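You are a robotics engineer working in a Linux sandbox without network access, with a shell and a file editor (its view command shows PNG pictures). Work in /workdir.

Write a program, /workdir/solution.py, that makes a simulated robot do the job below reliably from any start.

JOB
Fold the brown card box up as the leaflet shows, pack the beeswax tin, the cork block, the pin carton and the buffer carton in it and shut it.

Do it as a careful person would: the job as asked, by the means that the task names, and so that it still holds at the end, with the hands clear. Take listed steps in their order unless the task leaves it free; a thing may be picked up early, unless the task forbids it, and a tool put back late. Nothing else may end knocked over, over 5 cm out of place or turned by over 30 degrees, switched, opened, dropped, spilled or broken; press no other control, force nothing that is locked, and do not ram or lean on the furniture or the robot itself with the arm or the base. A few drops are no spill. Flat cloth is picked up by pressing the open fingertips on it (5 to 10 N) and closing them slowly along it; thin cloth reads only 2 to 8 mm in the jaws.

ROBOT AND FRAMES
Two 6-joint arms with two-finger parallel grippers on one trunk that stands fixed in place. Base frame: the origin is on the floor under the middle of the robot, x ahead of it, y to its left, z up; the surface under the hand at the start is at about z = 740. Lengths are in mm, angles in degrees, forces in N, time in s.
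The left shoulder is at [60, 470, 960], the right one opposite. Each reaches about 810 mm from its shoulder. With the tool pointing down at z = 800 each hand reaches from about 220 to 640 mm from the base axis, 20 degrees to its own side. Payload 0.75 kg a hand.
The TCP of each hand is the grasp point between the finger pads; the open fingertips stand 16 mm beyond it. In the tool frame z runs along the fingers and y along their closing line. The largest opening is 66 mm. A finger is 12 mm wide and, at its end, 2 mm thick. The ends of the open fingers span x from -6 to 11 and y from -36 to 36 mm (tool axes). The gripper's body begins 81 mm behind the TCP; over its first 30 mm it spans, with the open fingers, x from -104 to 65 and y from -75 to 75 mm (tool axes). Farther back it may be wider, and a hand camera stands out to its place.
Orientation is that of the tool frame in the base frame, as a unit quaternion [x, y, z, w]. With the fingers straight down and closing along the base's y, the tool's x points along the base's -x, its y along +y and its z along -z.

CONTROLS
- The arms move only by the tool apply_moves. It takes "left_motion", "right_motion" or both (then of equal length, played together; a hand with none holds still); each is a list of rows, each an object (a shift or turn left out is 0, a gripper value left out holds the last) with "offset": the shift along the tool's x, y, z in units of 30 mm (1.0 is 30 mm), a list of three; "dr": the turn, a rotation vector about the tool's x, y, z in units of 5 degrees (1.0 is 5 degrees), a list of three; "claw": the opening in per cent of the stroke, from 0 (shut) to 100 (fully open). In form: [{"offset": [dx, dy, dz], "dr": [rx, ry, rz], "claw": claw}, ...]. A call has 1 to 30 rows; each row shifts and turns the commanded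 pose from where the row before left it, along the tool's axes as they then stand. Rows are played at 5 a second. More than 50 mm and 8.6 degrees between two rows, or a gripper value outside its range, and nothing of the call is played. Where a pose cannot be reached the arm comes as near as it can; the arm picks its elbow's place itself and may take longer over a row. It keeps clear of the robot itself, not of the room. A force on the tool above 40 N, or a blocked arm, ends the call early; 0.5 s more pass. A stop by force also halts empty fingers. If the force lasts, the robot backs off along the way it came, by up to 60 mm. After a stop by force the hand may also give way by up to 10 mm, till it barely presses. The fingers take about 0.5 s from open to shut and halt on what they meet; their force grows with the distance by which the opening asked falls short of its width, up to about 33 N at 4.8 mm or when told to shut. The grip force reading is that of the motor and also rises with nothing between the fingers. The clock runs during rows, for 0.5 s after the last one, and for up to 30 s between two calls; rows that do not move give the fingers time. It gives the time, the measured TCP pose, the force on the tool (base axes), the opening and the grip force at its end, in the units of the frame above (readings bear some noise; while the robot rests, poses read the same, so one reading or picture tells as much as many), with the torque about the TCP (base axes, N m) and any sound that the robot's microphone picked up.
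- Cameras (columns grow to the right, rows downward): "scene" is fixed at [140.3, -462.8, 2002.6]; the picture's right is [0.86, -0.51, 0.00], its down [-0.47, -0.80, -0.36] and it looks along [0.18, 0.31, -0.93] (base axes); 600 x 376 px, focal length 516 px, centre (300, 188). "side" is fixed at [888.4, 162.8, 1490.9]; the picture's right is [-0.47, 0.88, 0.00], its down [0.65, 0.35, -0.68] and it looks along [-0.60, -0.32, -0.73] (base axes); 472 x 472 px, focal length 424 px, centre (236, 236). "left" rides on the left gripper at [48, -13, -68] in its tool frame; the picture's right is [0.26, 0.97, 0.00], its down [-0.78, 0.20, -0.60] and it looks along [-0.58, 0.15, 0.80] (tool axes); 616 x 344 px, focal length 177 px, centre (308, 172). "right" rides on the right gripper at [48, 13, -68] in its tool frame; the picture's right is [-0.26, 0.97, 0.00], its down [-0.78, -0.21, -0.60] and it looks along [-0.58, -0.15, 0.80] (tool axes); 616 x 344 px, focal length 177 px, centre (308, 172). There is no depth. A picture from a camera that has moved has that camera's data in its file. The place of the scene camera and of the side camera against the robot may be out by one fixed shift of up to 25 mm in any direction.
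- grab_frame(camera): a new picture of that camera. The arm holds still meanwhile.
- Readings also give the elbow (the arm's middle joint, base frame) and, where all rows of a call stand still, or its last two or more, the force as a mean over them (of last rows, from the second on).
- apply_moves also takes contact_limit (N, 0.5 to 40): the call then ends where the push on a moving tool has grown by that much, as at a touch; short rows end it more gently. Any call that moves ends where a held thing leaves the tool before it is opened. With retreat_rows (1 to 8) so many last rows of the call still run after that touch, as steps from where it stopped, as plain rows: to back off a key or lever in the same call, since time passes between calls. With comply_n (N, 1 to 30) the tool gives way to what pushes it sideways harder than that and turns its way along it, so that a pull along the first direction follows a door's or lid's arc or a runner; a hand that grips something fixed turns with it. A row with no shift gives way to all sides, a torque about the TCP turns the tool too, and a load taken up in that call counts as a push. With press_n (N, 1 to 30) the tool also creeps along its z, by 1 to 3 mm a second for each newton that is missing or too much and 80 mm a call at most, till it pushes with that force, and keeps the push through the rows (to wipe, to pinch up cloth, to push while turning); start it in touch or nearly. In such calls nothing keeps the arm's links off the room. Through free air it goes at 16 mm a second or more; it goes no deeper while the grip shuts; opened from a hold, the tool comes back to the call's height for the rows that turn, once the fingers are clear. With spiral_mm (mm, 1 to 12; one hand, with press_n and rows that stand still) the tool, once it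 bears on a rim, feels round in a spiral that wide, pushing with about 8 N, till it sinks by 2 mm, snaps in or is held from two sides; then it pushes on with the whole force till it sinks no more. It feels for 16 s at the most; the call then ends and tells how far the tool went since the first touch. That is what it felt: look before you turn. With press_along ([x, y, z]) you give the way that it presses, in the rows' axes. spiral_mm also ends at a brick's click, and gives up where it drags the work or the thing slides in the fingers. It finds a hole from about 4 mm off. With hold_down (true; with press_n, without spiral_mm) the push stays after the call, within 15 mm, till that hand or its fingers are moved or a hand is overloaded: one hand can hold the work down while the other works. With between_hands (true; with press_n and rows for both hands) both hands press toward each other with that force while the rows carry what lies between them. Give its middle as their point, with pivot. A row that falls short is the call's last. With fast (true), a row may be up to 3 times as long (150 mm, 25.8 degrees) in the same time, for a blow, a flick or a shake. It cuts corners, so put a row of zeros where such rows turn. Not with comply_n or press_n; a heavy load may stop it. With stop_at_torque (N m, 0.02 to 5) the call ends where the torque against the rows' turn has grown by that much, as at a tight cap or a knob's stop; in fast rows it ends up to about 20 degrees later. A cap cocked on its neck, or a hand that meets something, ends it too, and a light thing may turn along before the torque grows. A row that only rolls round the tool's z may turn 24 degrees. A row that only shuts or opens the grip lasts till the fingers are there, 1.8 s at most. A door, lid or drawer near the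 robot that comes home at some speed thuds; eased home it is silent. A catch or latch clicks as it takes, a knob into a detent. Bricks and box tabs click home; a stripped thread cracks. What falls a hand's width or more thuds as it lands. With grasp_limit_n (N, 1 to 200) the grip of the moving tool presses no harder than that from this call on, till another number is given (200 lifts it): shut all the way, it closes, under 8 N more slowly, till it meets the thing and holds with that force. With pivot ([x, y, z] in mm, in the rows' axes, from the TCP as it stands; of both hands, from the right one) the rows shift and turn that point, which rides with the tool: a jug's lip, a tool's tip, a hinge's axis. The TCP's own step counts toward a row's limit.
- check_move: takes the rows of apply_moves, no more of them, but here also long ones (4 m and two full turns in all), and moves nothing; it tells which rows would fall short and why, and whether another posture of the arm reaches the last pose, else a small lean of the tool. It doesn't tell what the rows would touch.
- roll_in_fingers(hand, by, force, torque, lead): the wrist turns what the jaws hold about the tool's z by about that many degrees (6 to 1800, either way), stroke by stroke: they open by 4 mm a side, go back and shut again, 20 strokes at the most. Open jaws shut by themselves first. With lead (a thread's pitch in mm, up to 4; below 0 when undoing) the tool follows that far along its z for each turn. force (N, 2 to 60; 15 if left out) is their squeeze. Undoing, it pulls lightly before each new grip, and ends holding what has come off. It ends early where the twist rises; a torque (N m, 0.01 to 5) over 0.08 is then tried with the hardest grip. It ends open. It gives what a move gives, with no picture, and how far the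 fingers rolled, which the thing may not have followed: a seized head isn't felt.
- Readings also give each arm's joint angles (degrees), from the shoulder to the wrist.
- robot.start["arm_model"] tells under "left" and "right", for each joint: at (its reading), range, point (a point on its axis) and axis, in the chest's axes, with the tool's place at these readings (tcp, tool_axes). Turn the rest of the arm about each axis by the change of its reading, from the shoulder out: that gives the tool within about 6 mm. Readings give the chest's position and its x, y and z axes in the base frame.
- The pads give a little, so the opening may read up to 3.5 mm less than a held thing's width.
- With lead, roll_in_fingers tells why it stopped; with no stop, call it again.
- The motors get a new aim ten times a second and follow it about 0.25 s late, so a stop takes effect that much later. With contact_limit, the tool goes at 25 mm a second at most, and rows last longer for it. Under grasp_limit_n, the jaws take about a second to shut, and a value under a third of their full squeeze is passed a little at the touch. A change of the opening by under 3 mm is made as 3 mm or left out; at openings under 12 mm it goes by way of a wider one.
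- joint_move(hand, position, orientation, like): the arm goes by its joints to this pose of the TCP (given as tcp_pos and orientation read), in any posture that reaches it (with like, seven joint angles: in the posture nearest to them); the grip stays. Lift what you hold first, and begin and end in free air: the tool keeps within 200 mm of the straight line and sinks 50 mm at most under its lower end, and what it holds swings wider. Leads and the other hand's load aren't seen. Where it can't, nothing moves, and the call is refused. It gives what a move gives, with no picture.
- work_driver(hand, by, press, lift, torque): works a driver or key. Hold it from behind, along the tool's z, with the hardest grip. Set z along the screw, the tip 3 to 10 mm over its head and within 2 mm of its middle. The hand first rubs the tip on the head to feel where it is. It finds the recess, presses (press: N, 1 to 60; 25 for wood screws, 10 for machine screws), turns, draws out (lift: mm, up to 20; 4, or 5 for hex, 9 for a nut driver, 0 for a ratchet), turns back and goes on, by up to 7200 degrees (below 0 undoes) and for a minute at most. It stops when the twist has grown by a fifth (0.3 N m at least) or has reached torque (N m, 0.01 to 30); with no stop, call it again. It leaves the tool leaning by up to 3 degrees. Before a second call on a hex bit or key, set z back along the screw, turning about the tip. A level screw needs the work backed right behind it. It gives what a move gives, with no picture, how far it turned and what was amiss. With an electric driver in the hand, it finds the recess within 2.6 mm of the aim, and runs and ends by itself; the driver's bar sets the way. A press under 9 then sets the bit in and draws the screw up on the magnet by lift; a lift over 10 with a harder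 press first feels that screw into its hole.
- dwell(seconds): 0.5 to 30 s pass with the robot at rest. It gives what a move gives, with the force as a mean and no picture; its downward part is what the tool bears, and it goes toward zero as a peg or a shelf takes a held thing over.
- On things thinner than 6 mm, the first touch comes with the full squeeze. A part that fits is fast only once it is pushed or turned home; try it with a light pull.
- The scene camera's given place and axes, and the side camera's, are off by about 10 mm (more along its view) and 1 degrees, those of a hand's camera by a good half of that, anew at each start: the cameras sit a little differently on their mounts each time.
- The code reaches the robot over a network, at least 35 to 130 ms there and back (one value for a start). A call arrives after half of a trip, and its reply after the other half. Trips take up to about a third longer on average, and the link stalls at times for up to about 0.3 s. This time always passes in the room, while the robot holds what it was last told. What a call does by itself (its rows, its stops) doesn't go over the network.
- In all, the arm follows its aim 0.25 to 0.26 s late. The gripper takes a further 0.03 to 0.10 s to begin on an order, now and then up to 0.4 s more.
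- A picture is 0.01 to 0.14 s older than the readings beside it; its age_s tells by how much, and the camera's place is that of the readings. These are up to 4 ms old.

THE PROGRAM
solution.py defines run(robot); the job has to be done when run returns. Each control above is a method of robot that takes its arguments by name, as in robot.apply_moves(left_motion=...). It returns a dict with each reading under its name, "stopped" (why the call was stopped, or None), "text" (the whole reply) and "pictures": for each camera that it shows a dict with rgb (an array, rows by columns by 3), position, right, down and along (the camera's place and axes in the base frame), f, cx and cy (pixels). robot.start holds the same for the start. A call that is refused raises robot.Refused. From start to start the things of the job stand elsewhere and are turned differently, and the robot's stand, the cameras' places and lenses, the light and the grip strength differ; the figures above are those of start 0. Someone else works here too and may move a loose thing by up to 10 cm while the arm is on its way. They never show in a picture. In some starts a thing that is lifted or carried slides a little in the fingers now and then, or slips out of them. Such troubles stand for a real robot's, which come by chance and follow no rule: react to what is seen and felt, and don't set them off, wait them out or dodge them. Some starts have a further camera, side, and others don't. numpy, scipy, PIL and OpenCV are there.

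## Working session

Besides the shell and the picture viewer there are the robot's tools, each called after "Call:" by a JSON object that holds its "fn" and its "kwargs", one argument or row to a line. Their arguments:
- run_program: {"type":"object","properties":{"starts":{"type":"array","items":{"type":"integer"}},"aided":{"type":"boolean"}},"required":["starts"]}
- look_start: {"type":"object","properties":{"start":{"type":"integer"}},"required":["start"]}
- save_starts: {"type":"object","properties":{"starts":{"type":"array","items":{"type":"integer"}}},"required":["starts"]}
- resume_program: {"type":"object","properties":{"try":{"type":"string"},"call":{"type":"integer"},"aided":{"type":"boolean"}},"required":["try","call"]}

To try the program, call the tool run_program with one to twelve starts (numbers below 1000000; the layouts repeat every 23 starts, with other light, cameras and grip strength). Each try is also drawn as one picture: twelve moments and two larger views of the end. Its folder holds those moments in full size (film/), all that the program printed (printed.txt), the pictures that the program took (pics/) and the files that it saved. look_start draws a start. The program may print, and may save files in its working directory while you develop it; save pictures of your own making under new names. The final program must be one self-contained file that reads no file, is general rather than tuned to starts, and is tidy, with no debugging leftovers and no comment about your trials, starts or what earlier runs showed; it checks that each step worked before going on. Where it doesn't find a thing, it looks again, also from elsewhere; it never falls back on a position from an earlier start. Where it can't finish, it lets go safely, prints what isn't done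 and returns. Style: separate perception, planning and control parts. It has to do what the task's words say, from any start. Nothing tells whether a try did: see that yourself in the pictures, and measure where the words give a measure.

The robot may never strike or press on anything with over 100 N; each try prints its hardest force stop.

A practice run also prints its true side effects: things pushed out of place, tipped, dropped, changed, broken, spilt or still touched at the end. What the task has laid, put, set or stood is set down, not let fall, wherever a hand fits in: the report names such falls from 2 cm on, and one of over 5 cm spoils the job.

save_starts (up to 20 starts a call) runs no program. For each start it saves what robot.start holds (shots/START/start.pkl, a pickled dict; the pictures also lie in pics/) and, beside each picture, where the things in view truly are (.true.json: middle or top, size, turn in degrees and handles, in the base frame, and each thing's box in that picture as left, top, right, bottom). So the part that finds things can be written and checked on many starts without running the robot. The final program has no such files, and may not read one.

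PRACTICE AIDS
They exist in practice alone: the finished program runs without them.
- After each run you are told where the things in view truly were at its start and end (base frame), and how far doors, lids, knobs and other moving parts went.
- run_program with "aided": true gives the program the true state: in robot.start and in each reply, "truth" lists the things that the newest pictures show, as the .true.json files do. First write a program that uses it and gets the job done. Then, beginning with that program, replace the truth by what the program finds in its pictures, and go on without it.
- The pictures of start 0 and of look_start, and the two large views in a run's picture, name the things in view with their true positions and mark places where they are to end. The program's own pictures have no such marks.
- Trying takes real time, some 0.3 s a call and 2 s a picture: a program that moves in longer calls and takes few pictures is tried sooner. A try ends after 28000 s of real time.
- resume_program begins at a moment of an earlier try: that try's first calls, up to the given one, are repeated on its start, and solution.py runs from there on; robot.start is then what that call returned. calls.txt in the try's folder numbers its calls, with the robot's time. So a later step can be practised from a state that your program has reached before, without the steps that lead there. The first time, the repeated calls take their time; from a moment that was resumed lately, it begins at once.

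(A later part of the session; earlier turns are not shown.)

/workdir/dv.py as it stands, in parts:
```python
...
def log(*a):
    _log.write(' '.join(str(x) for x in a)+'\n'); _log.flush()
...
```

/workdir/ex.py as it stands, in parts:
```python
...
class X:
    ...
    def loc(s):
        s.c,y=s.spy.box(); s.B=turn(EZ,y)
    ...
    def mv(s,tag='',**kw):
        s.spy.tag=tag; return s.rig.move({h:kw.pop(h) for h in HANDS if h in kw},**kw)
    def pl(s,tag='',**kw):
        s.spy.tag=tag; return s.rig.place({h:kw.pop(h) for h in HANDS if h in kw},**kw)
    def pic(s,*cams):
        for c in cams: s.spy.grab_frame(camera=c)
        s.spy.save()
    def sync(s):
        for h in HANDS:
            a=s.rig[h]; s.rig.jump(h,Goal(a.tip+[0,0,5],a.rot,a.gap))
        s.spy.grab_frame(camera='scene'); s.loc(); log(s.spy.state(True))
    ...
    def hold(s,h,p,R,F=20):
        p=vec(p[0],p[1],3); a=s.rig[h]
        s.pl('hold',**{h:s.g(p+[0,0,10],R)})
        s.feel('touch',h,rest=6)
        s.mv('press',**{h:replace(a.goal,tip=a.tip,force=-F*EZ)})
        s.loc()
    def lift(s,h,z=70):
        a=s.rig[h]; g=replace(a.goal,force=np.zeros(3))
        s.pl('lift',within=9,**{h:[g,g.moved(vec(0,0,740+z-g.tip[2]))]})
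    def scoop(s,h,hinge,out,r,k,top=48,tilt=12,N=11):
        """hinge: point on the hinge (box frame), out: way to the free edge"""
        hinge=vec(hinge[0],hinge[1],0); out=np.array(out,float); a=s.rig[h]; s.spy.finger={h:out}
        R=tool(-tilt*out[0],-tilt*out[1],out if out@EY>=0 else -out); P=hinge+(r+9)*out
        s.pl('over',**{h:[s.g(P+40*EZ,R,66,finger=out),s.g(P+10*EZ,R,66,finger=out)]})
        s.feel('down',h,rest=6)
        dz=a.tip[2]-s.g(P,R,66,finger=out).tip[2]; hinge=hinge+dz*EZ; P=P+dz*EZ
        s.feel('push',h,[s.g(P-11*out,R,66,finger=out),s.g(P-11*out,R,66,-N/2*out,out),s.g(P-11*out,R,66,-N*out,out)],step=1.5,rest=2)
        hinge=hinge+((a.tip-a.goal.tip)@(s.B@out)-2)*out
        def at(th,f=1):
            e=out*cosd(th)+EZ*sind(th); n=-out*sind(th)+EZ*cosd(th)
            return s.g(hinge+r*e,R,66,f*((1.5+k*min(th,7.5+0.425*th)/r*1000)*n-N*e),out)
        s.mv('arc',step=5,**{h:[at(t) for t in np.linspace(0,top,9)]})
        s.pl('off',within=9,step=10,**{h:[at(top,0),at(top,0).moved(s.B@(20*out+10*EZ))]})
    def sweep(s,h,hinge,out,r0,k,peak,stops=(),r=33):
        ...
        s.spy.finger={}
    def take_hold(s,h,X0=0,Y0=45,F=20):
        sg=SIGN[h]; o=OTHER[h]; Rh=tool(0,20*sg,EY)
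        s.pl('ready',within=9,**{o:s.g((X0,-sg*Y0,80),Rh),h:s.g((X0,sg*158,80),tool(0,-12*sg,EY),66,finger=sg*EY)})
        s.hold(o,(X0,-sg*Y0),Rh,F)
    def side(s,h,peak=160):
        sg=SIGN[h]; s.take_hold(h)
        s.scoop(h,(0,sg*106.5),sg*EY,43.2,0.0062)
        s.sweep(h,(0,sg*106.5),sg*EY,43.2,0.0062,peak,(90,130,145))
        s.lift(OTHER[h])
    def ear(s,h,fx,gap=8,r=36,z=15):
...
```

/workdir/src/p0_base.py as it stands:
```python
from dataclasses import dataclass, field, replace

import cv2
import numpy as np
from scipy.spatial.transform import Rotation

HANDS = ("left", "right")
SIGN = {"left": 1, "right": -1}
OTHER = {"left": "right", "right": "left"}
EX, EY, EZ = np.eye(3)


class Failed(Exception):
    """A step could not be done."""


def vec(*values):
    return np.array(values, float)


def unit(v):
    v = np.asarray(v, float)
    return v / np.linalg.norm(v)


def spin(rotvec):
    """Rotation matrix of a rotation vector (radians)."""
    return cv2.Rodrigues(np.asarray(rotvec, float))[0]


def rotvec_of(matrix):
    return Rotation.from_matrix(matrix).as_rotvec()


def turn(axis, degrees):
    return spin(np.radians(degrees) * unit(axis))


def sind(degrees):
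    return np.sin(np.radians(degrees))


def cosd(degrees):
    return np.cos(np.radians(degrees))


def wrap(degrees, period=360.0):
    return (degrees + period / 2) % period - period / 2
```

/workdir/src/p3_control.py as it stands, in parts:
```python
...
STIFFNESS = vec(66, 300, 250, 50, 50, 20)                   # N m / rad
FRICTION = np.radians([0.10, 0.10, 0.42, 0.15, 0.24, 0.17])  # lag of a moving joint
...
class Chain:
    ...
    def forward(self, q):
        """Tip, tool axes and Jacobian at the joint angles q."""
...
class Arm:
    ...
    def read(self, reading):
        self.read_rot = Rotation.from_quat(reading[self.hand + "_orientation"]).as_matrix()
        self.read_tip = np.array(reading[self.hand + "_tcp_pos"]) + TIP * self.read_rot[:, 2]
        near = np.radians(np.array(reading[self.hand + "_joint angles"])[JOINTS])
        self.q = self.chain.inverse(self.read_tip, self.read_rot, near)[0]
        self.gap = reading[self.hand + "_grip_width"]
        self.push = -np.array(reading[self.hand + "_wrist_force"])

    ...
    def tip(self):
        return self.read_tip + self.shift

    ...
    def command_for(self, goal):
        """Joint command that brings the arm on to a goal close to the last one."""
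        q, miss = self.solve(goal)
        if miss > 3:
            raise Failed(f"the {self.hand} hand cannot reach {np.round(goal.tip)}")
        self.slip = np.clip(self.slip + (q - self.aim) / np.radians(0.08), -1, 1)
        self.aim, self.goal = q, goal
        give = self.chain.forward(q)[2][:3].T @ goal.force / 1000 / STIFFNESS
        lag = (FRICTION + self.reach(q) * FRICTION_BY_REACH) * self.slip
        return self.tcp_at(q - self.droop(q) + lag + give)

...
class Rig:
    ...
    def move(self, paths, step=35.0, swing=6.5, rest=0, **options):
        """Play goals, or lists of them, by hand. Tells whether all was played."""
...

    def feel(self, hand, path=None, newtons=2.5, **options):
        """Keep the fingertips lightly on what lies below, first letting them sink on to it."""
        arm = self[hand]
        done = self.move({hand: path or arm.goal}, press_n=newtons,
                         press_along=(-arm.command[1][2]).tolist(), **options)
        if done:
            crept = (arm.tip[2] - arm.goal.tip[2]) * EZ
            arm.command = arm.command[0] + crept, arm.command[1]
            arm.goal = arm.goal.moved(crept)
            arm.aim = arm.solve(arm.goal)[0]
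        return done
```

View /workdir/v/a.png

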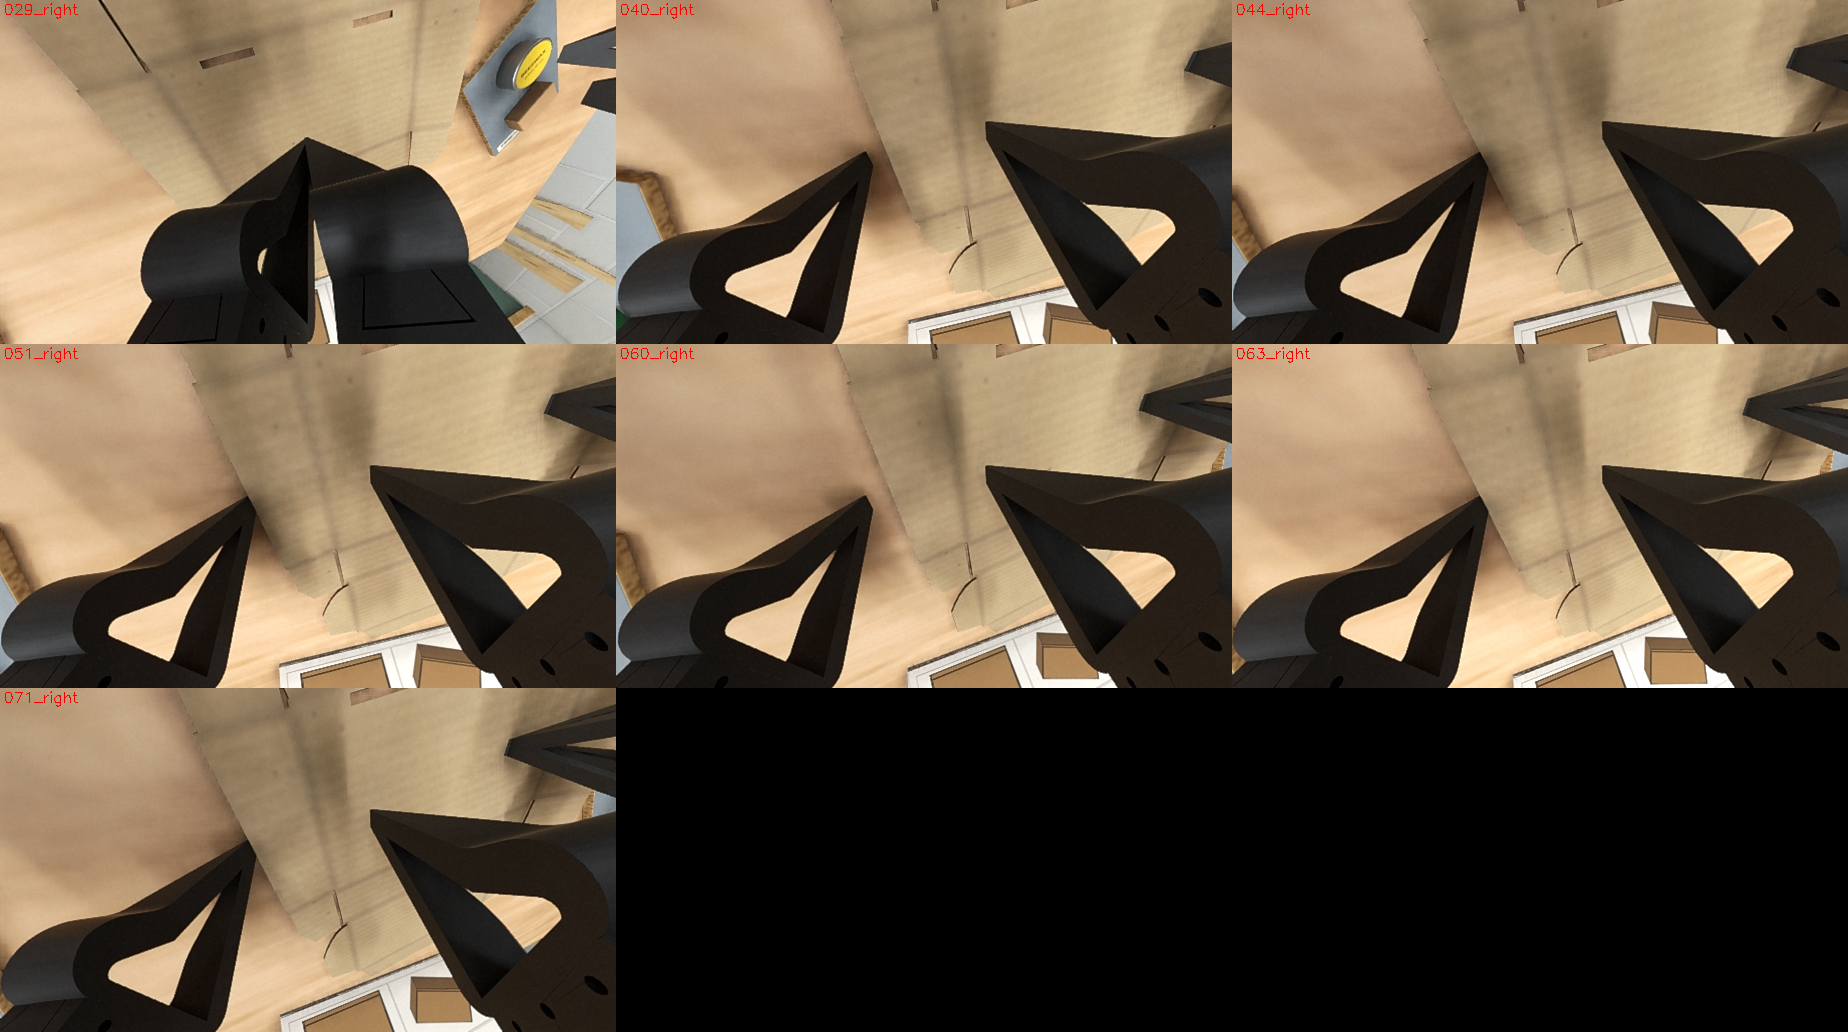

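```bash
cd /workdir && python3 - <<'EOF'
s=open('src/p3_control.py').read()
a=s.index('        self.slip = np.clip(self.slip'); b=s.index('        lag = (FRICTION')
s=s[:a]+'''        lever = self.chain.forward(q)[2][:3].T / 1000 / STIFFNESS[:, None]
        give = lever @ goal.force
        motion = q - self.aim + 0.3 * lever @ (goal.force - self.goal.force)
        self.slip = np.clip(self.slip + motion / np.radians(0.08), -1, 1)
        self.aim, self.goal = q, goal
'''+s[b:]
s=s.replace('def feel(self, hand, path=None, newtons=2.5, **options):','def feel(self, hand, path=None, newtons=3.0, **options):')
s+='''
    def land(self, hand, depth=20.0):
        """Sink till the fingertips bear on something."""
        arm = self[hand]
        floor = arm.tip[2] - depth
        while arm.tip[2] > floor:
            before = arm.tip[2]
            if not self.feel(hand, newtons=4.0, rest=7):
                return False
            if arm.push[2] < -5 or before - arm.tip[2] < 0.5:
                return True
        return False

    def press(self, hand, newtons):
        """Bear down on the spot where the fingertips stand."""
        arm = self[hand]
        force = -(newtons - 3) * EZ
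        for _ in range(3):
            if not self.move({hand: replace(arm.goal, force=force)}):
                return False
            missing = newtons + arm.push[2]
            if abs(missing) < 4:
                break
            force = force - 0.8 * missing * EZ
        return True
'''
open('src/p3_control.py','w').write(s)
s=open('ex.py').read()
s=s.replace("""        s.feel('touch',h,rest=6)
        s.mv('press',**{h:replace(a.goal,tip=a.tip,force=-F*EZ)})
""","""        s.spy.tag='touch'; s.rig.land(h); s.spy.tag='press'; s.rig.press(h,F)
""").replace("p+[0,0,10]","p+[0,0,7]").replace("s.feel('down',h,rest=6)","s.spy.tag='land'; s.rig.land(h)").replace("P+10*EZ","P+7*EZ").replace("Y0=45,F=20","Y0=45,F=23")
s=s.replace("top=48,tilt=12,N=11","top=45,tilt=12,N=9").replace("(1.5+k*min","(1.0+0.8*k*min")
s=s.replace("""        s.pl('off',""","""        p=s.B.T@(a.tip-s.c)+np.sign(R[:,1]@out)*33*R[:,1]; th=np.degrees(np.arcsin(np.clip((p[2]-dz)/r,0,1)))
        off=(p-hinge0)@out-r*cosd(th); log('theta %.0f hinge off %.1f dz %.1f'%(th,off,dz)); s.c=s.c+s.B@(np.clip(off,-8,8)*out+dz*EZ)
        hinge=hinge-np.clip(off,-8,8)*out-dz*EZ
        s.pl('off',""").replace("hinge=vec(hinge[0],hinge[1],0); out","hinge0=hinge=vec(hinge[0],hinge[1],0); out")
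open('ex.py','w').write(s)
EOF
cat > solution.py <<'EOF'
import sys; sys.path.insert(0,'/workdir')
from ex import *
def run(robot):
    x=X(robot); x.sync()
    x.side('left'); x.pic('scene','left','right'); x.loc()
    x.side('right',150); x.pic('scene','left','right','side'); x.loc()
    for h in('right','left'):
        x.take_hold(h); x.ear(h,-1); x.lift(OTHER[h]); x.pic('scene','left','right','side'); x.loc()
EOF
```

```text
(no output)
```

Call:
{"fn": "run_program", "kwargs": {
  "starts": [18],
  "aided": true
}}

```text
start 18: the program ran to its end; ended at 108 s after 79 calls; force stops 0; side effects: care box right front ear is still touched; care box left front ear is still touched; picture: runs/018_start18/film.png
truly, at the start (base frame, mm): brown card box middle [319.0, -54.0, 741.0], turned -85.0 degrees; beeswax tin middle [325.0, 183.0, 758.0], turned 134.0 degrees; brown card box inside top [321.0, -54.0, 743.0], turned -85.0 degrees; cork block middle [385.0, 240.0, 758.0], turned 142.0 degrees; pin carton middle [312.0, -390.0, 758.0], turned 54.0 degrees; buffer carton middle [384.0, -433.0, 758.0], turned 65.0 degrees; brown card box left side middle [308.0, 74.0, 741.0], turned to 0.0 degrees (shut 90.0, open 0.0); brown card box left back ear middle [391.0, 80.0, 741.0], turned to 0.0 degrees (shut 90.0, open 0.0); brown card box left front ear middle [223.0, 67.0, 741.0], turned to -0.0 degrees (shut 90.0, open 0.0); finish goods board middle [360.0, 216.0, 744.0], turned 134.0 degrees; brown card box right side middle [330.0, -182.0, 741.0], turned to 0.0 degrees (shut 90.0, open 0.0); brown card box left lid wing middle [473.0, 77.0, 741.0], turned to 0.0 degrees (shut 90.0, open 0.0); brown card box back wall middle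 [402.0, -47.0, 741.0], turned to -0.0 degrees (shut 90.0, open 0.0); brown card box right back ear middle [412.0, -174.0, 741.0], turned to 0.0 degrees (shut 90.0, open 0.0); brown card box right front ear middle [245.0, -188.0, 741.0], turned to -0.0 degrees (shut 90.0, open 0.0); brown card box front wall middle [236.0, -61.0, 741.0], turned to -0.0 degrees (shut 90.0, open 0.0)
truly, at the end (base frame, mm): brown card box middle [420.0, 33.0, 794.0], turned -68.0 degrees; beeswax tin middle [320.0, 191.0, 758.0], turned 134.0 degrees; brown card box inside top [422.0, 34.0, 795.0], turned -68.0 degrees; cork block middle [440.0, 236.0, 758.0], turned 133.0 degrees; pin carton middle [312.0, -390.0, 758.0], turned 54.0 degrees; buffer carton middle [384.0, -433.0, 758.0], turned 65.0 degrees; brown card box right front ear middle [379.0, -82.0, 815.0], turned to 23.2 degrees (shut 90.0, open 0.0); brown card box left front ear middle [309.0, 87.0, 820.0], turned to 16.5 degrees (shut 90.0, open 0.0); brown card box right side middle [460.0, -60.0, 812.0], turned to 104.9 degrees (shut 90.0, open 0.0); brown card box left side middle [385.0, 125.0, 817.0], turned to 109.6 degrees (shut 90.0, open 0.0); brown card box front wall middle [343.0, 2.0, 798.0], turned to -5.0 degrees (shut 90.0, open 0.0); brown card box wall top middle [320.0, -7.0, 798.0], turned to 0.4 degrees (shut 90.0, open 0.0); brown card box inner wall middle [297.0, -16.0, 798.0], turned to 1.3 degrees (shut 90.0, open 0.0); finish goods board middle [355.0, 224.0, 744.0], turned 133.0 degrees; brown card box right back ear middle [538.0, -41.0, 808.0], turned to -28.6 degrees (shut 90.0, open 0.0); brown card box left back ear middle [456.0, 165.0, 814.0], turned to -24.9 degrees (shut 90.0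, open 0.0)
truly, parts that move: brown card box left side turns from 90 (shut) to 0 (open) degrees: 0 at the start, 0 to 150.2 on the way, 109.6 at the end; brown card box left back ear turns from 90 (shut) to 0 (open) degrees: 0 at the start, -37.4 to 0 on the way, -24.9 at the end; brown card box left front ear turns from 90 (shut) to 0 (open) degrees: -0 at the start, -37.4 to 16.5 on the way, 16.5 at the end; brown card box right side turns from 90 (shut) to 0 (open) degrees: 0 at the start, 0 to 153.9 on the way, 104.9 at the end; brown card box left lid wing turns from 90 (shut) to 0 (open) degrees: 0 at the start, 0 to 0 on the way, 0 at the end; brown card box back wall turns from 90 (shut) to 0 (open) degrees: -0 at the start, -1.2 to 0.8 on the way, -1.2 at the end; brown card box right back ear turns from 90 (shut) to 0 (open) degrees: 0 at the start, -52.7 to 0.2 on the way, -28.6 at the end; brown card box right front ear turns from 90 (shut) to 0 (open) degrees: -0 at the start, -52.7 to 27.4 on the way, 23.2 at the end
```

```bash
cd /workdir && ./L | grep -v -e pic -e ready -e hold -e over -e lift
```

```text
#1  L(34,141,264) e(-0.9,1.5,-1.8) P(3,-4,2)   | box=319,-54,741/y5/t0 
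#2  R(18,-172,290) e(-1.6,-1.3,-0.6) P(3,2,1)   |  
box=319,-54,741/y5/t0 LS=0 RS=0 LFE=0 RFE=0 LBE=0 RBE=0 FW=0 BW=0 LW=0
#6 touch R(-2,-46,1) e(-1.7,0.3,-8.5) P(1,2,-7)   | box=319,-53,741/y5/t0 
#7 press R(-2,-46,1) e(-1.6,0.5,-0.2) P(-2,-3,-21)   |  
#9 land L(-0.4,157.4,-1.1) e(-0.3,-1.3,-8.1) P(0,-1,-6)   |  
#10 push L(0.3,152.3,-0.8) e(4.6,2.4,0.5) P(4,-20,-0)   | box=321,-55,741/y4/t0 LS=0.5 
#11 arc L(1.9,142.8,27.8) e(6.1,2.4,-1.4) P(2,-15,-5)   | box=321,-56,741/y4/t0 LS=42 
theta 42 hinge off 1.2 dz -1.1
#12 off L(-4.5,159.0,37.7) e(0.0,-1.5,-1.7) P(-2,3,2)   | LS=21 
#14 under L(-2.7,143.0,1.2) e(1.7,-0.8,-1.2) P(1,-2,-1)   |  
#15 arc90 L(-1.8,105.5,37.2) e(1.6,-6.5,4.3) P(0,-6,-1)   | LS=91 
#16 arc130 L(-7.2,85.3,26.4) e(-4.3,-5.4,-0.2) P(-0,-4,-3)   | LS=128 
#17 arc145 L(-8.4,81.4,19.8) e(-5.4,-3.2,-0.7) P(3,-9,-14)   | LS=140 LFE=-8.9 LBE=-8.9 
#18 arc160 L(-8.6,78.0,15.5) e(-5.7,-2.2,2.3) P(6,-14,-23)   | LS=150 LFE=-37 LBE=-37 
#19 back L(-5.2,140.0,77.0) e(-1.0,1.0,0.4) P(-1,2,2)   | LS=80 LFE=-26 LBE=-26 
#26 touch L(1,46,-1) e(0.4,-0.7,-11.4) P(0,-2,-8)   | box=322,-57,741/y4/t0 
#27 press L(1,46,-1) e(0.4,-0.2,0.1) P(-3,6,-20)   | box=322,-56,741/y4/t0 
#29 land R(-0.3,-158.8,-0.3) e(-0.1,-0.3,-7.4) P(2,3,-11)   |  
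#30 push R(-0.4,-149.1,0.5) e(3.7,1.4,1.2) P(3,14,-3)   | box=323,-53,741/y5/t0 
#31 arc R(-0.1,-140.6,24.2) e(4.0,-4.2,-5.9) P(1,13,-2)   | RS=35 
theta 35 hinge off -4.3 dz -0.4
#32 off R(-4.8,-155.0,35.2) e(-1.1,1.2,-5.0) P(-2,-2,3)   | RS=12.5 
#34 under R(1.2,-144.0,2.3) e(5.3,-6.0,-0.7) P(3,5,-1)   | RS=21 
#35 arc90 R(-8.3,-94.5,38.2) e(-5.5,11.6,4.7) P(2,5,-2)   | RS=113 
#36 arc130 R(-8.3,-76.1,28.3) e(-5.7,8.5,1.2) P(2,7,-9)   | RS=139 RFE=-7.4 RBE=-7.4 
#37 arc145 R(-7.9,-72.5,23.2) e(-5.1,5.9,2.1) P(6,11,-19)   | RS=148 RFE=-28 RBE=-28 
#38 arc150 R(-8.2,-70.3,19.3) e(-5.5,6.3,0.3) P(1,4,-14)   | RS=154 RFE=-53 RBE=-53 
#39 back R(-3.7,-134.3,78.5) e(-0.1,-1.3,1.2) P(0,-1,3)   | RS=82 RFE=-29 RBE=-29 
#47 touch L(-0,44,-2) e(-0.2,-1.3,-11.6) P(2,-5,-7)   |  
#48 press L(0,44,-2) e(0.1,-1.0,0.1) P(-3,7,-21)   |  
#50 down R(-70.6,-140.3,15.7) e(0.0,-0.0,0.7) P(-0,-0,-2)   |  
#51 ear0 R(-93.3,-107.4,15.5) e(0.9,0.0,0.6) P(2,3,-2) w32  | RS=107 RFE=5.4 
#52 ear90 R(-91.4,-94.3,11.8) e(-18.9,-14.0,-2.0) P(19,22,-17) w63  | box=334,-45,742/y5/t1 RS=135 RFE=3.1 FW=-2.5 WT=0.5 IW=1.6 BW=0.8 
#53 ear140 R(-91.9,-94.3,12.3) e(-27.1,0.4,-2.2) P(23,15,-13) w55  | box=347,-38,742/y8/t1 RS=134 RFE=2.8 FW=-2.1 IW=1.2 BW=0.7 
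#54 pinch R(-92.1,-97.3,13.4) e(-17.2,8.0,-1.5) P(15,5,-5) w7  | box=353,-37,741/y13/t0 LS=79 RS=125 RFE=1.3 FW=-0 WT=-0 IW=0.5 BW=0 
#55 open R(-93.6,-99.7,24.8) e(-20.7,-16.1,-43.6) P(1,1,2) w40  | box=358,-36,746/y15/t2 LS=81 RS=119 RFE=-4.2 IW=0.6 BW=0.5 stopped in row 5 (right hand): the arm was blocked (hand on something outside); the comman
#63  R(-91,-88,21) e(4.6,2.1,11.5) P(9,1,-26)   | box=369,54,768/y46/t11 RS=107 FW=-8.1 WT=12.1 IW=7.6 
#64  R(-91,-88,20) e(6.1,2.2,10.3) P(14,1,-32)   | box=370,55,762/y46/t8 FW=-8.0 IW=4.5 
#65 touch R(-90,-91,21) e(-1.4,-0.6,10.7) P(-6,-1,-5)   | box=367,49,762/y45/t9 RS=101 FW=-4.1 WT=8.8 IW=4.8 BW=-1.2 
#66 press R(-92,-89,20) e(-4.9,-1.7,-0.6) P(-10,-1,-22)   | box=367,46,761/y45/t9 RFE=26 WT=8.5 IW=4.7 
#68 down L(-71.1,141.9,13.2) e(-1.1,0.8,-1.8) P(0,-1,-2)   | box=367,45,760/y45/t9 RFE=25 FW=-3.9 IW=4.4 
#69 ear0 L(-91.6,108.7,13.6) e(1.9,0.8,-1.3) P(-2,-4,-2) w33  | LS=117 LFE=2.6 
#70 ear90 L(-92.2,99.5,12.6) e(-15.6,11.1,-1.7) P(3,-6,-1)   | box=389,33,754/y39/t3 LS=129 RS=107 LFE=9.2 FW=-7.2 WT=6.9 IW=4.1 
#71 ear140 L(-94.2,102.9,16.3) e(-12.1,-2.7,1.0) P(3,9,5) w58  | box=409,29,747/y29/t1 LS=112 RS=103 LFE=7.9 RFE=24 FW=-4.6 WT=3.3 IW=1.9 
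#72 pinch L(-92.3,101.9,18.7) e(-8.4,-5.9,3.6) P(3,0,-4) w8  | box=400,39,748/y27/t1 LS=110 RS=104 LFE=11.0 RFE=23 WT=2.9 IW=2.2 
#73 open L(-92.6,96.3,67.5) e(-12.0,-2.9,-2.5) P(3,7,9) w40  | box=410,30,770/y24/t14 LS=103 RS=116 LFE=9.6 RFE=24 FW=-10.7 WT=1.4 IW=5.5 
#75  R(-89,-90,70) e(0.6,-7.5,-0.4) P(-3,1,2)   | box=420,33,793/y22/t5 LS=110 RS=105 LFE=16.4 RFE=23 FW=-5.0 
```

```bash
cd /workdir; ls; cat src/p0_base.py; cat src/p3_control.py
```

```text
L
__pycache__
an1.py
an2.py
an3.py
an4.py
an5.py
avg.npy
avg.py
dev.py
dv.py
ex.py
geo0.py
kin.py
mont.py
pics
rect.py
runs
shots
solution.py
src
start0
t1.py
v
from dataclasses import dataclass, field, replace

import cv2
import numpy as np
from scipy.spatial.transform import Rotation

HANDS = ("left", "right")
SIGN = {"left": 1, "right": -1}
OTHER = {"left": "right", "right": "left"}
EX, EY, EZ = np.eye(3)


class Failed(Exception):
    """A step could not be done."""


def vec(*values):
    return np.array(values, float)


def unit(v):
    v = np.asarray(v, float)
    return v / np.linalg.norm(v)


def spin(rotvec):
    """Rotation matrix of a rotation vector (radians)."""
    return cv2.Rodrigues(np.asarray(rotvec, float))[0]


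def rotvec_of(matrix):
    return Rotation.from_matrix(matrix).as_rotvec()


def turn(axis, degrees):
    return spin(np.radians(degrees) * unit(axis))


def sind(degrees):
    return np.sin(np.radians(degrees))


def cosd(degrees):
    return np.cos(np.radians(degrees))


def wrap(degrees, period=360.0):
    return (degrees + period / 2) % period - period / 2
from p0_base import *

# ----------------------------------------------------------------------------
# Control
# ----------------------------------------------------------------------------

TIP = 16.0          # fingertips beyond the TCP
STROKE = 66.0       # largest opening
JOINTS = [0, 1, 3, 4, 5, 6]
STIFFNESS = vec(66, 300, 250, 50, 50, 20)                   # N m / rad
FRICTION = np.radians([0.10, 0.10, 0.42, 0.15, 0.24, 0.17])  # lag of a moving joint
SAG = np.radians([0.0, 0.05, 0.45, 0.0, 0.0, 0.0])          # rest beyond the command
FRICTION_BY_REACH = np.radians([0, 1.55, 0, 0, 0, 0]) / 1000  # more of both for each mm
SAG_BY_REACH = np.radians([0, 2.1, 0, 0, 0, 0]) / 1000


class Chain:
    """Kinematics of one arm, up to the middle between the fingertips."""

    def __init__(self, model, chest):
        self.rest = np.radians(np.array(model["at"])[JOINTS])
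        self.limits = np.radians(np.array(model["range"])[JOINTS])
        self.points = np.array(model["point"])[JOINTS] + chest
        self.axes = np.array([unit(a) for a in np.array(model["axis"])[JOINTS]])
        self.tool = Rotation.from_matrix(np.array(model["tool_axes"]).T).as_matrix()
        self.tip = np.array(model["tcp"]) + chest + TIP * self.tool[:, 2]

    def forward(self, q):
        """Tip, tool axes and Jacobian at the joint angles q."""
        rot, shift = np.eye(3), np.zeros(3)
        points, axes = np.zeros((6, 3)), np.zeros((6, 3))
        for i in range(6):
            points[i], axes[i] = rot @ self.points[i] + shift, rot @ self.axes[i]
            rot = rot @ spin(self.axes[i] * (q[i] - self.rest[i]))
            shift = points[i] - rot @ self.points[i]
        tip = rot @ self.tip + shift
        return tip, rot @ self.tool, np.vstack([np.cross(axes, tip - points).T, axes.T])

    def inverse(self, tip, rot, q):
        """Joint angles near q for a pose, and by how much they miss it."""
        weight = vec(1, 1, 1, 200, 200, 200)
        for _ in range(60):
            at, axes, jac = self.forward(q)
            miss = weight * np.r_[tip - at, rotvec_of(rot @ axes.T)]
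            if np.linalg.norm(miss) < 0.02:
                break
            jac = jac * weight[:, None]
            step = np.linalg.solve(jac.T @ jac + 25 * np.eye(6), jac.T @ miss)
            q = np.clip(q + step / max(1, np.abs(step).max() / 0.3), *self.limits.T)
        return q, np.linalg.norm(miss)


@dataclass
class Goal:
    """Where the middle between the fingertips is to be, and how it is to push."""
    tip: np.ndarray
    rot: np.ndarray
    gap: float = 0.0
    force: np.ndarray = field(default_factory=lambda: np.zeros(3))

    def moved(self, shift):
        return replace(self, tip=self.tip + shift)

    def toward(self, other, part):
        swing = rotvec_of(other.rot @ self.rot.T)
        return Goal(self.tip + part * (other.tip - self.tip), spin(part * swing) @ self.rot,
                    self.gap + part * (other.gap - self.gap),
                    self.force + part * (other.force - self.force))


class Arm:
    """One soft arm: turns goals into rows, allowing for sag, friction and give."""

    def __init__(self, hand, reading):
        self.hand = hand
        self.chain = Chain(reading["arm_model"][hand], np.array(reading["chest position"]))
        self.shift = np.zeros(3)    # true tip minus the tip as read
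        self.twist = np.eye(3)      # true tool axes from those read
        self.sag = SAG.copy()
        self.slip = np.zeros(6)     # the way each joint last moved, -1 to 1
        self.q = self.chain.rest
        self.read(reading)
        self.restart()

    def read(self, reading):
        self.read_rot = Rotation.from_quat(reading[self.hand + "_orientation"]).as_matrix()
        self.read_tip = np.array(reading[self.hand + "_tcp_pos"]) + TIP * self.read_rot[:, 2]
        near = np.radians(np.array(reading[self.hand + "_joint angles"])[JOINTS])
        self.q = self.chain.inverse(self.read_tip, self.read_rot, near)[0]
        self.gap = reading[self.hand + "_grip_width"]
        self.push = -np.array(reading[self.hand + "_wrist_force"])

    def restart(self):
        """Take the pose as read for the command, as the robot does after a stop."""
        self.command = self.tcp_at(self.q - self.droop(self.q))
        self.aim = self.q.copy()
        self.goal = Goal(self.tip, self.rot, self.gap)

    @property
    def tip(self):
        return self.read_tip + self.shift

    @property
    def rot(self):
        return self.twist @ self.read_rot

    def solve(self, goal, near=None):
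        near = self.aim if near is None else near
        return self.chain.inverse(goal.tip - self.shift, self.twist.T @ goal.rot, near)

    def steps(self, goal, step, swing):
        angle = np.degrees(np.linalg.norm(rotvec_of(goal.rot @ self.goal.rot.T)))
        return int(np.ceil(max(np.linalg.norm(goal.tip - self.goal.tip) / step, angle / swing,
                               np.linalg.norm(goal.force - self.goal.force) / 6, 1e-3)))

    def command_for(self, goal):
        """Joint command that brings the arm on to a goal close to the last one."""
        q, miss = self.solve(goal)
        if miss > 3:
            raise Failed(f"the {self.hand} hand cannot reach {np.round(goal.tip)}")
        lever = self.chain.forward(q)[2][:3].T / 1000 / STIFFNESS[:, None]
        give = lever @ goal.force
        motion = q - self.aim + 0.3 * lever @ (goal.force - self.goal.force)
        self.slip = np.clip(self.slip + motion / np.radians(0.08), -1, 1)
        self.aim, self.goal = q, goal
        lag = (FRICTION + self.reach(q) * FRICTION_BY_REACH) * self.slip
        return self.tcp_at(q - self.droop(q) + lag + give)

    def tcp_at(self, q):
        tip, rot, _ = self.chain.forward(q)
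        return tip - TIP * rot[:, 2], rot

    def reach(self, q):
        """Lever of the gripper's weight about the shoulder."""
        _, rot, jac = self.chain.forward(q)
        return abs(jac[2, 1] - np.cross(jac[3:, 1], 130 * rot[:, 2])[2])

    def droop(self, q):
        return self.sag + self.reach(q) * SAG_BY_REACH

    def way_to(self, command):
        """Shift and turn, in the units of a row, from the last command to this one."""
        position, rot = self.command
        return (rot.T @ (command[0] - position) / 30,
                np.degrees(rotvec_of(rot.T @ command[1])) / 5)

    def row(self, command, part, gap):
        """A row that goes the given part of the way to a command."""
        offset, swing = (np.round(part * v, 2) for v in self.way_to(command))
        position, rot = self.command
        self.command = position + rot @ offset * 30, rot @ spin(np.radians(swing * 5))
        return {"offset": offset.tolist(), "dr": swing.tolist(),
                "claw": float(np.clip(100 * gap / STROKE, 0, 100))}

    def learn_sag(self):
        """In free air, whatever is left of the miss is sag."""
        self.sag += 0.6 * (self.q - self.aim)


class Rig:
    """Both arms."""

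    def __init__(self, robot):
        self.robot = robot
        self.reading = robot.start
        self.arms = {hand: Arm(hand, robot.start) for hand in HANDS}

    def __getitem__(self, hand):
        return self.arms[hand]

    def take(self, reading):
        self.reading = reading
        for arm in self.arms.values():
            arm.read(reading)

    def jump(self, hand, goal):
        """Go by the joints through free air; this also sets the command afresh."""
        arm = self[hand]
        q = arm.solve(goal, arm.chain.rest)[0]
        tip, rot, _ = arm.chain.forward(q)
        before = arm.q
        self.take(self.robot.joint_move(
            hand=hand, position=(tip - TIP * rot[:, 2]).tolist(),
            orientation=Rotation.from_matrix(rot).as_quat().tolist(),
            like=np.insert(np.degrees(q), 2, 0.0).tolist()))
        arm.restart()
        arm.command = tip - TIP * rot[:, 2], rot
        arm.slip = np.sign(arm.q - before)
        arm.sag = SAG.copy()

    def move(self, paths, step=35.0, swing=6.5, rest=0, **options):
        """Play goals, or lists of them, by hand. Tells whether all was played."""
        paths = {h: p if isinstance(p, list) else [p] for h, p in paths.items()}
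        rows = {hand: [] for hand in paths}
        for i in range(max(map(len, paths.values()))):
            ends = {hand: path[min(i, len(path) - 1)] for hand, path in paths.items()}
            starts = {hand: self[hand].goal for hand in paths}
            count = max(self[hand].steps(end, step, swing) for hand, end in ends.items())
            for k in range(1, count + 1):
                self.add_rows(rows, {h: starts[h].toward(ends[h], k / count) for h in paths})
        for _ in range(rest):
            self.add_rows(rows, {hand: self[hand].goal for hand in paths})
        for i in range(0, len(next(iter(rows.values()))), 30):
            motions = {hand + "_motion": rows[hand][i:i + 30] for hand in rows}
            self.take(self.robot.apply_moves(**motions, **options))
            if self.reading["stopped"]:
                for arm in self.arms.values():
                    arm.restart()
                return False
        return True

    def add_rows(self, rows, goals):
        ends = {hand: self[hand].command_for(goal) for hand, goal in goals.items()}
        longest = max(np.linalg.norm(v) for h in goals for v in self[h].way_to(ends[h]))
        for left in range(int(longest / 1.6) + 1, 0, -1):
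            for hand, end in ends.items():
                rows[hand].append(self[hand].row(end, 1 / left, goals[hand].gap))

    def place(self, paths, within=3.0, **options):
        """Move through free air and settle on the last goal."""
        done = self.move(paths, **options)
        for last in (False, False, True):
            if not done:
                break
            for hand in paths:
                self[hand].learn_sag()
            paths = {h: self[h].goal for h in paths
                     if np.linalg.norm(self[h].tip - self[h].goal.tip) > within}
            if last or not paths:
                break
            done = self.move(paths)
        return done

    def feel(self, hand, path=None, newtons=3.0, **options):
        """Keep the fingertips lightly on what lies below, first letting them sink on to it."""
        arm = self[hand]
        done = self.move({hand: path or arm.goal}, press_n=newtons,
                         press_along=(-arm.command[1][2]).tolist(), **options)
        if done:
            crept = (arm.tip[2] - arm.goal.tip[2]) * EZ
            arm.command = arm.command[0] + crept, arm.command[1]
            arm.goal = arm.goal.moved(crept)
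            arm.aim = arm.solve(arm.goal)[0]
        return done

    def land(self, hand, depth=20.0):
        """Sink till the fingertips bear on something."""
        arm = self[hand]
        floor = arm.tip[2] - depth
        while arm.tip[2] > floor:
            before = arm.tip[2]
            if not self.feel(hand, newtons=4.0, rest=7):
                return False
            if arm.push[2] < -5 or before - arm.tip[2] < 0.5:
                return True
        return False

    def press(self, hand, newtons):
        """Bear down on the spot where the fingertips stand."""
        arm = self[hand]
        force = -(newtons - 3) * EZ
        for _ in range(3):
            if not self.move({hand: replace(arm.goal, force=force)}):
                return False
            missing = newtons + arm.push[2]
            if abs(missing) < 4:
                break
            force = force - 0.8 * missing * EZ
        return True
```

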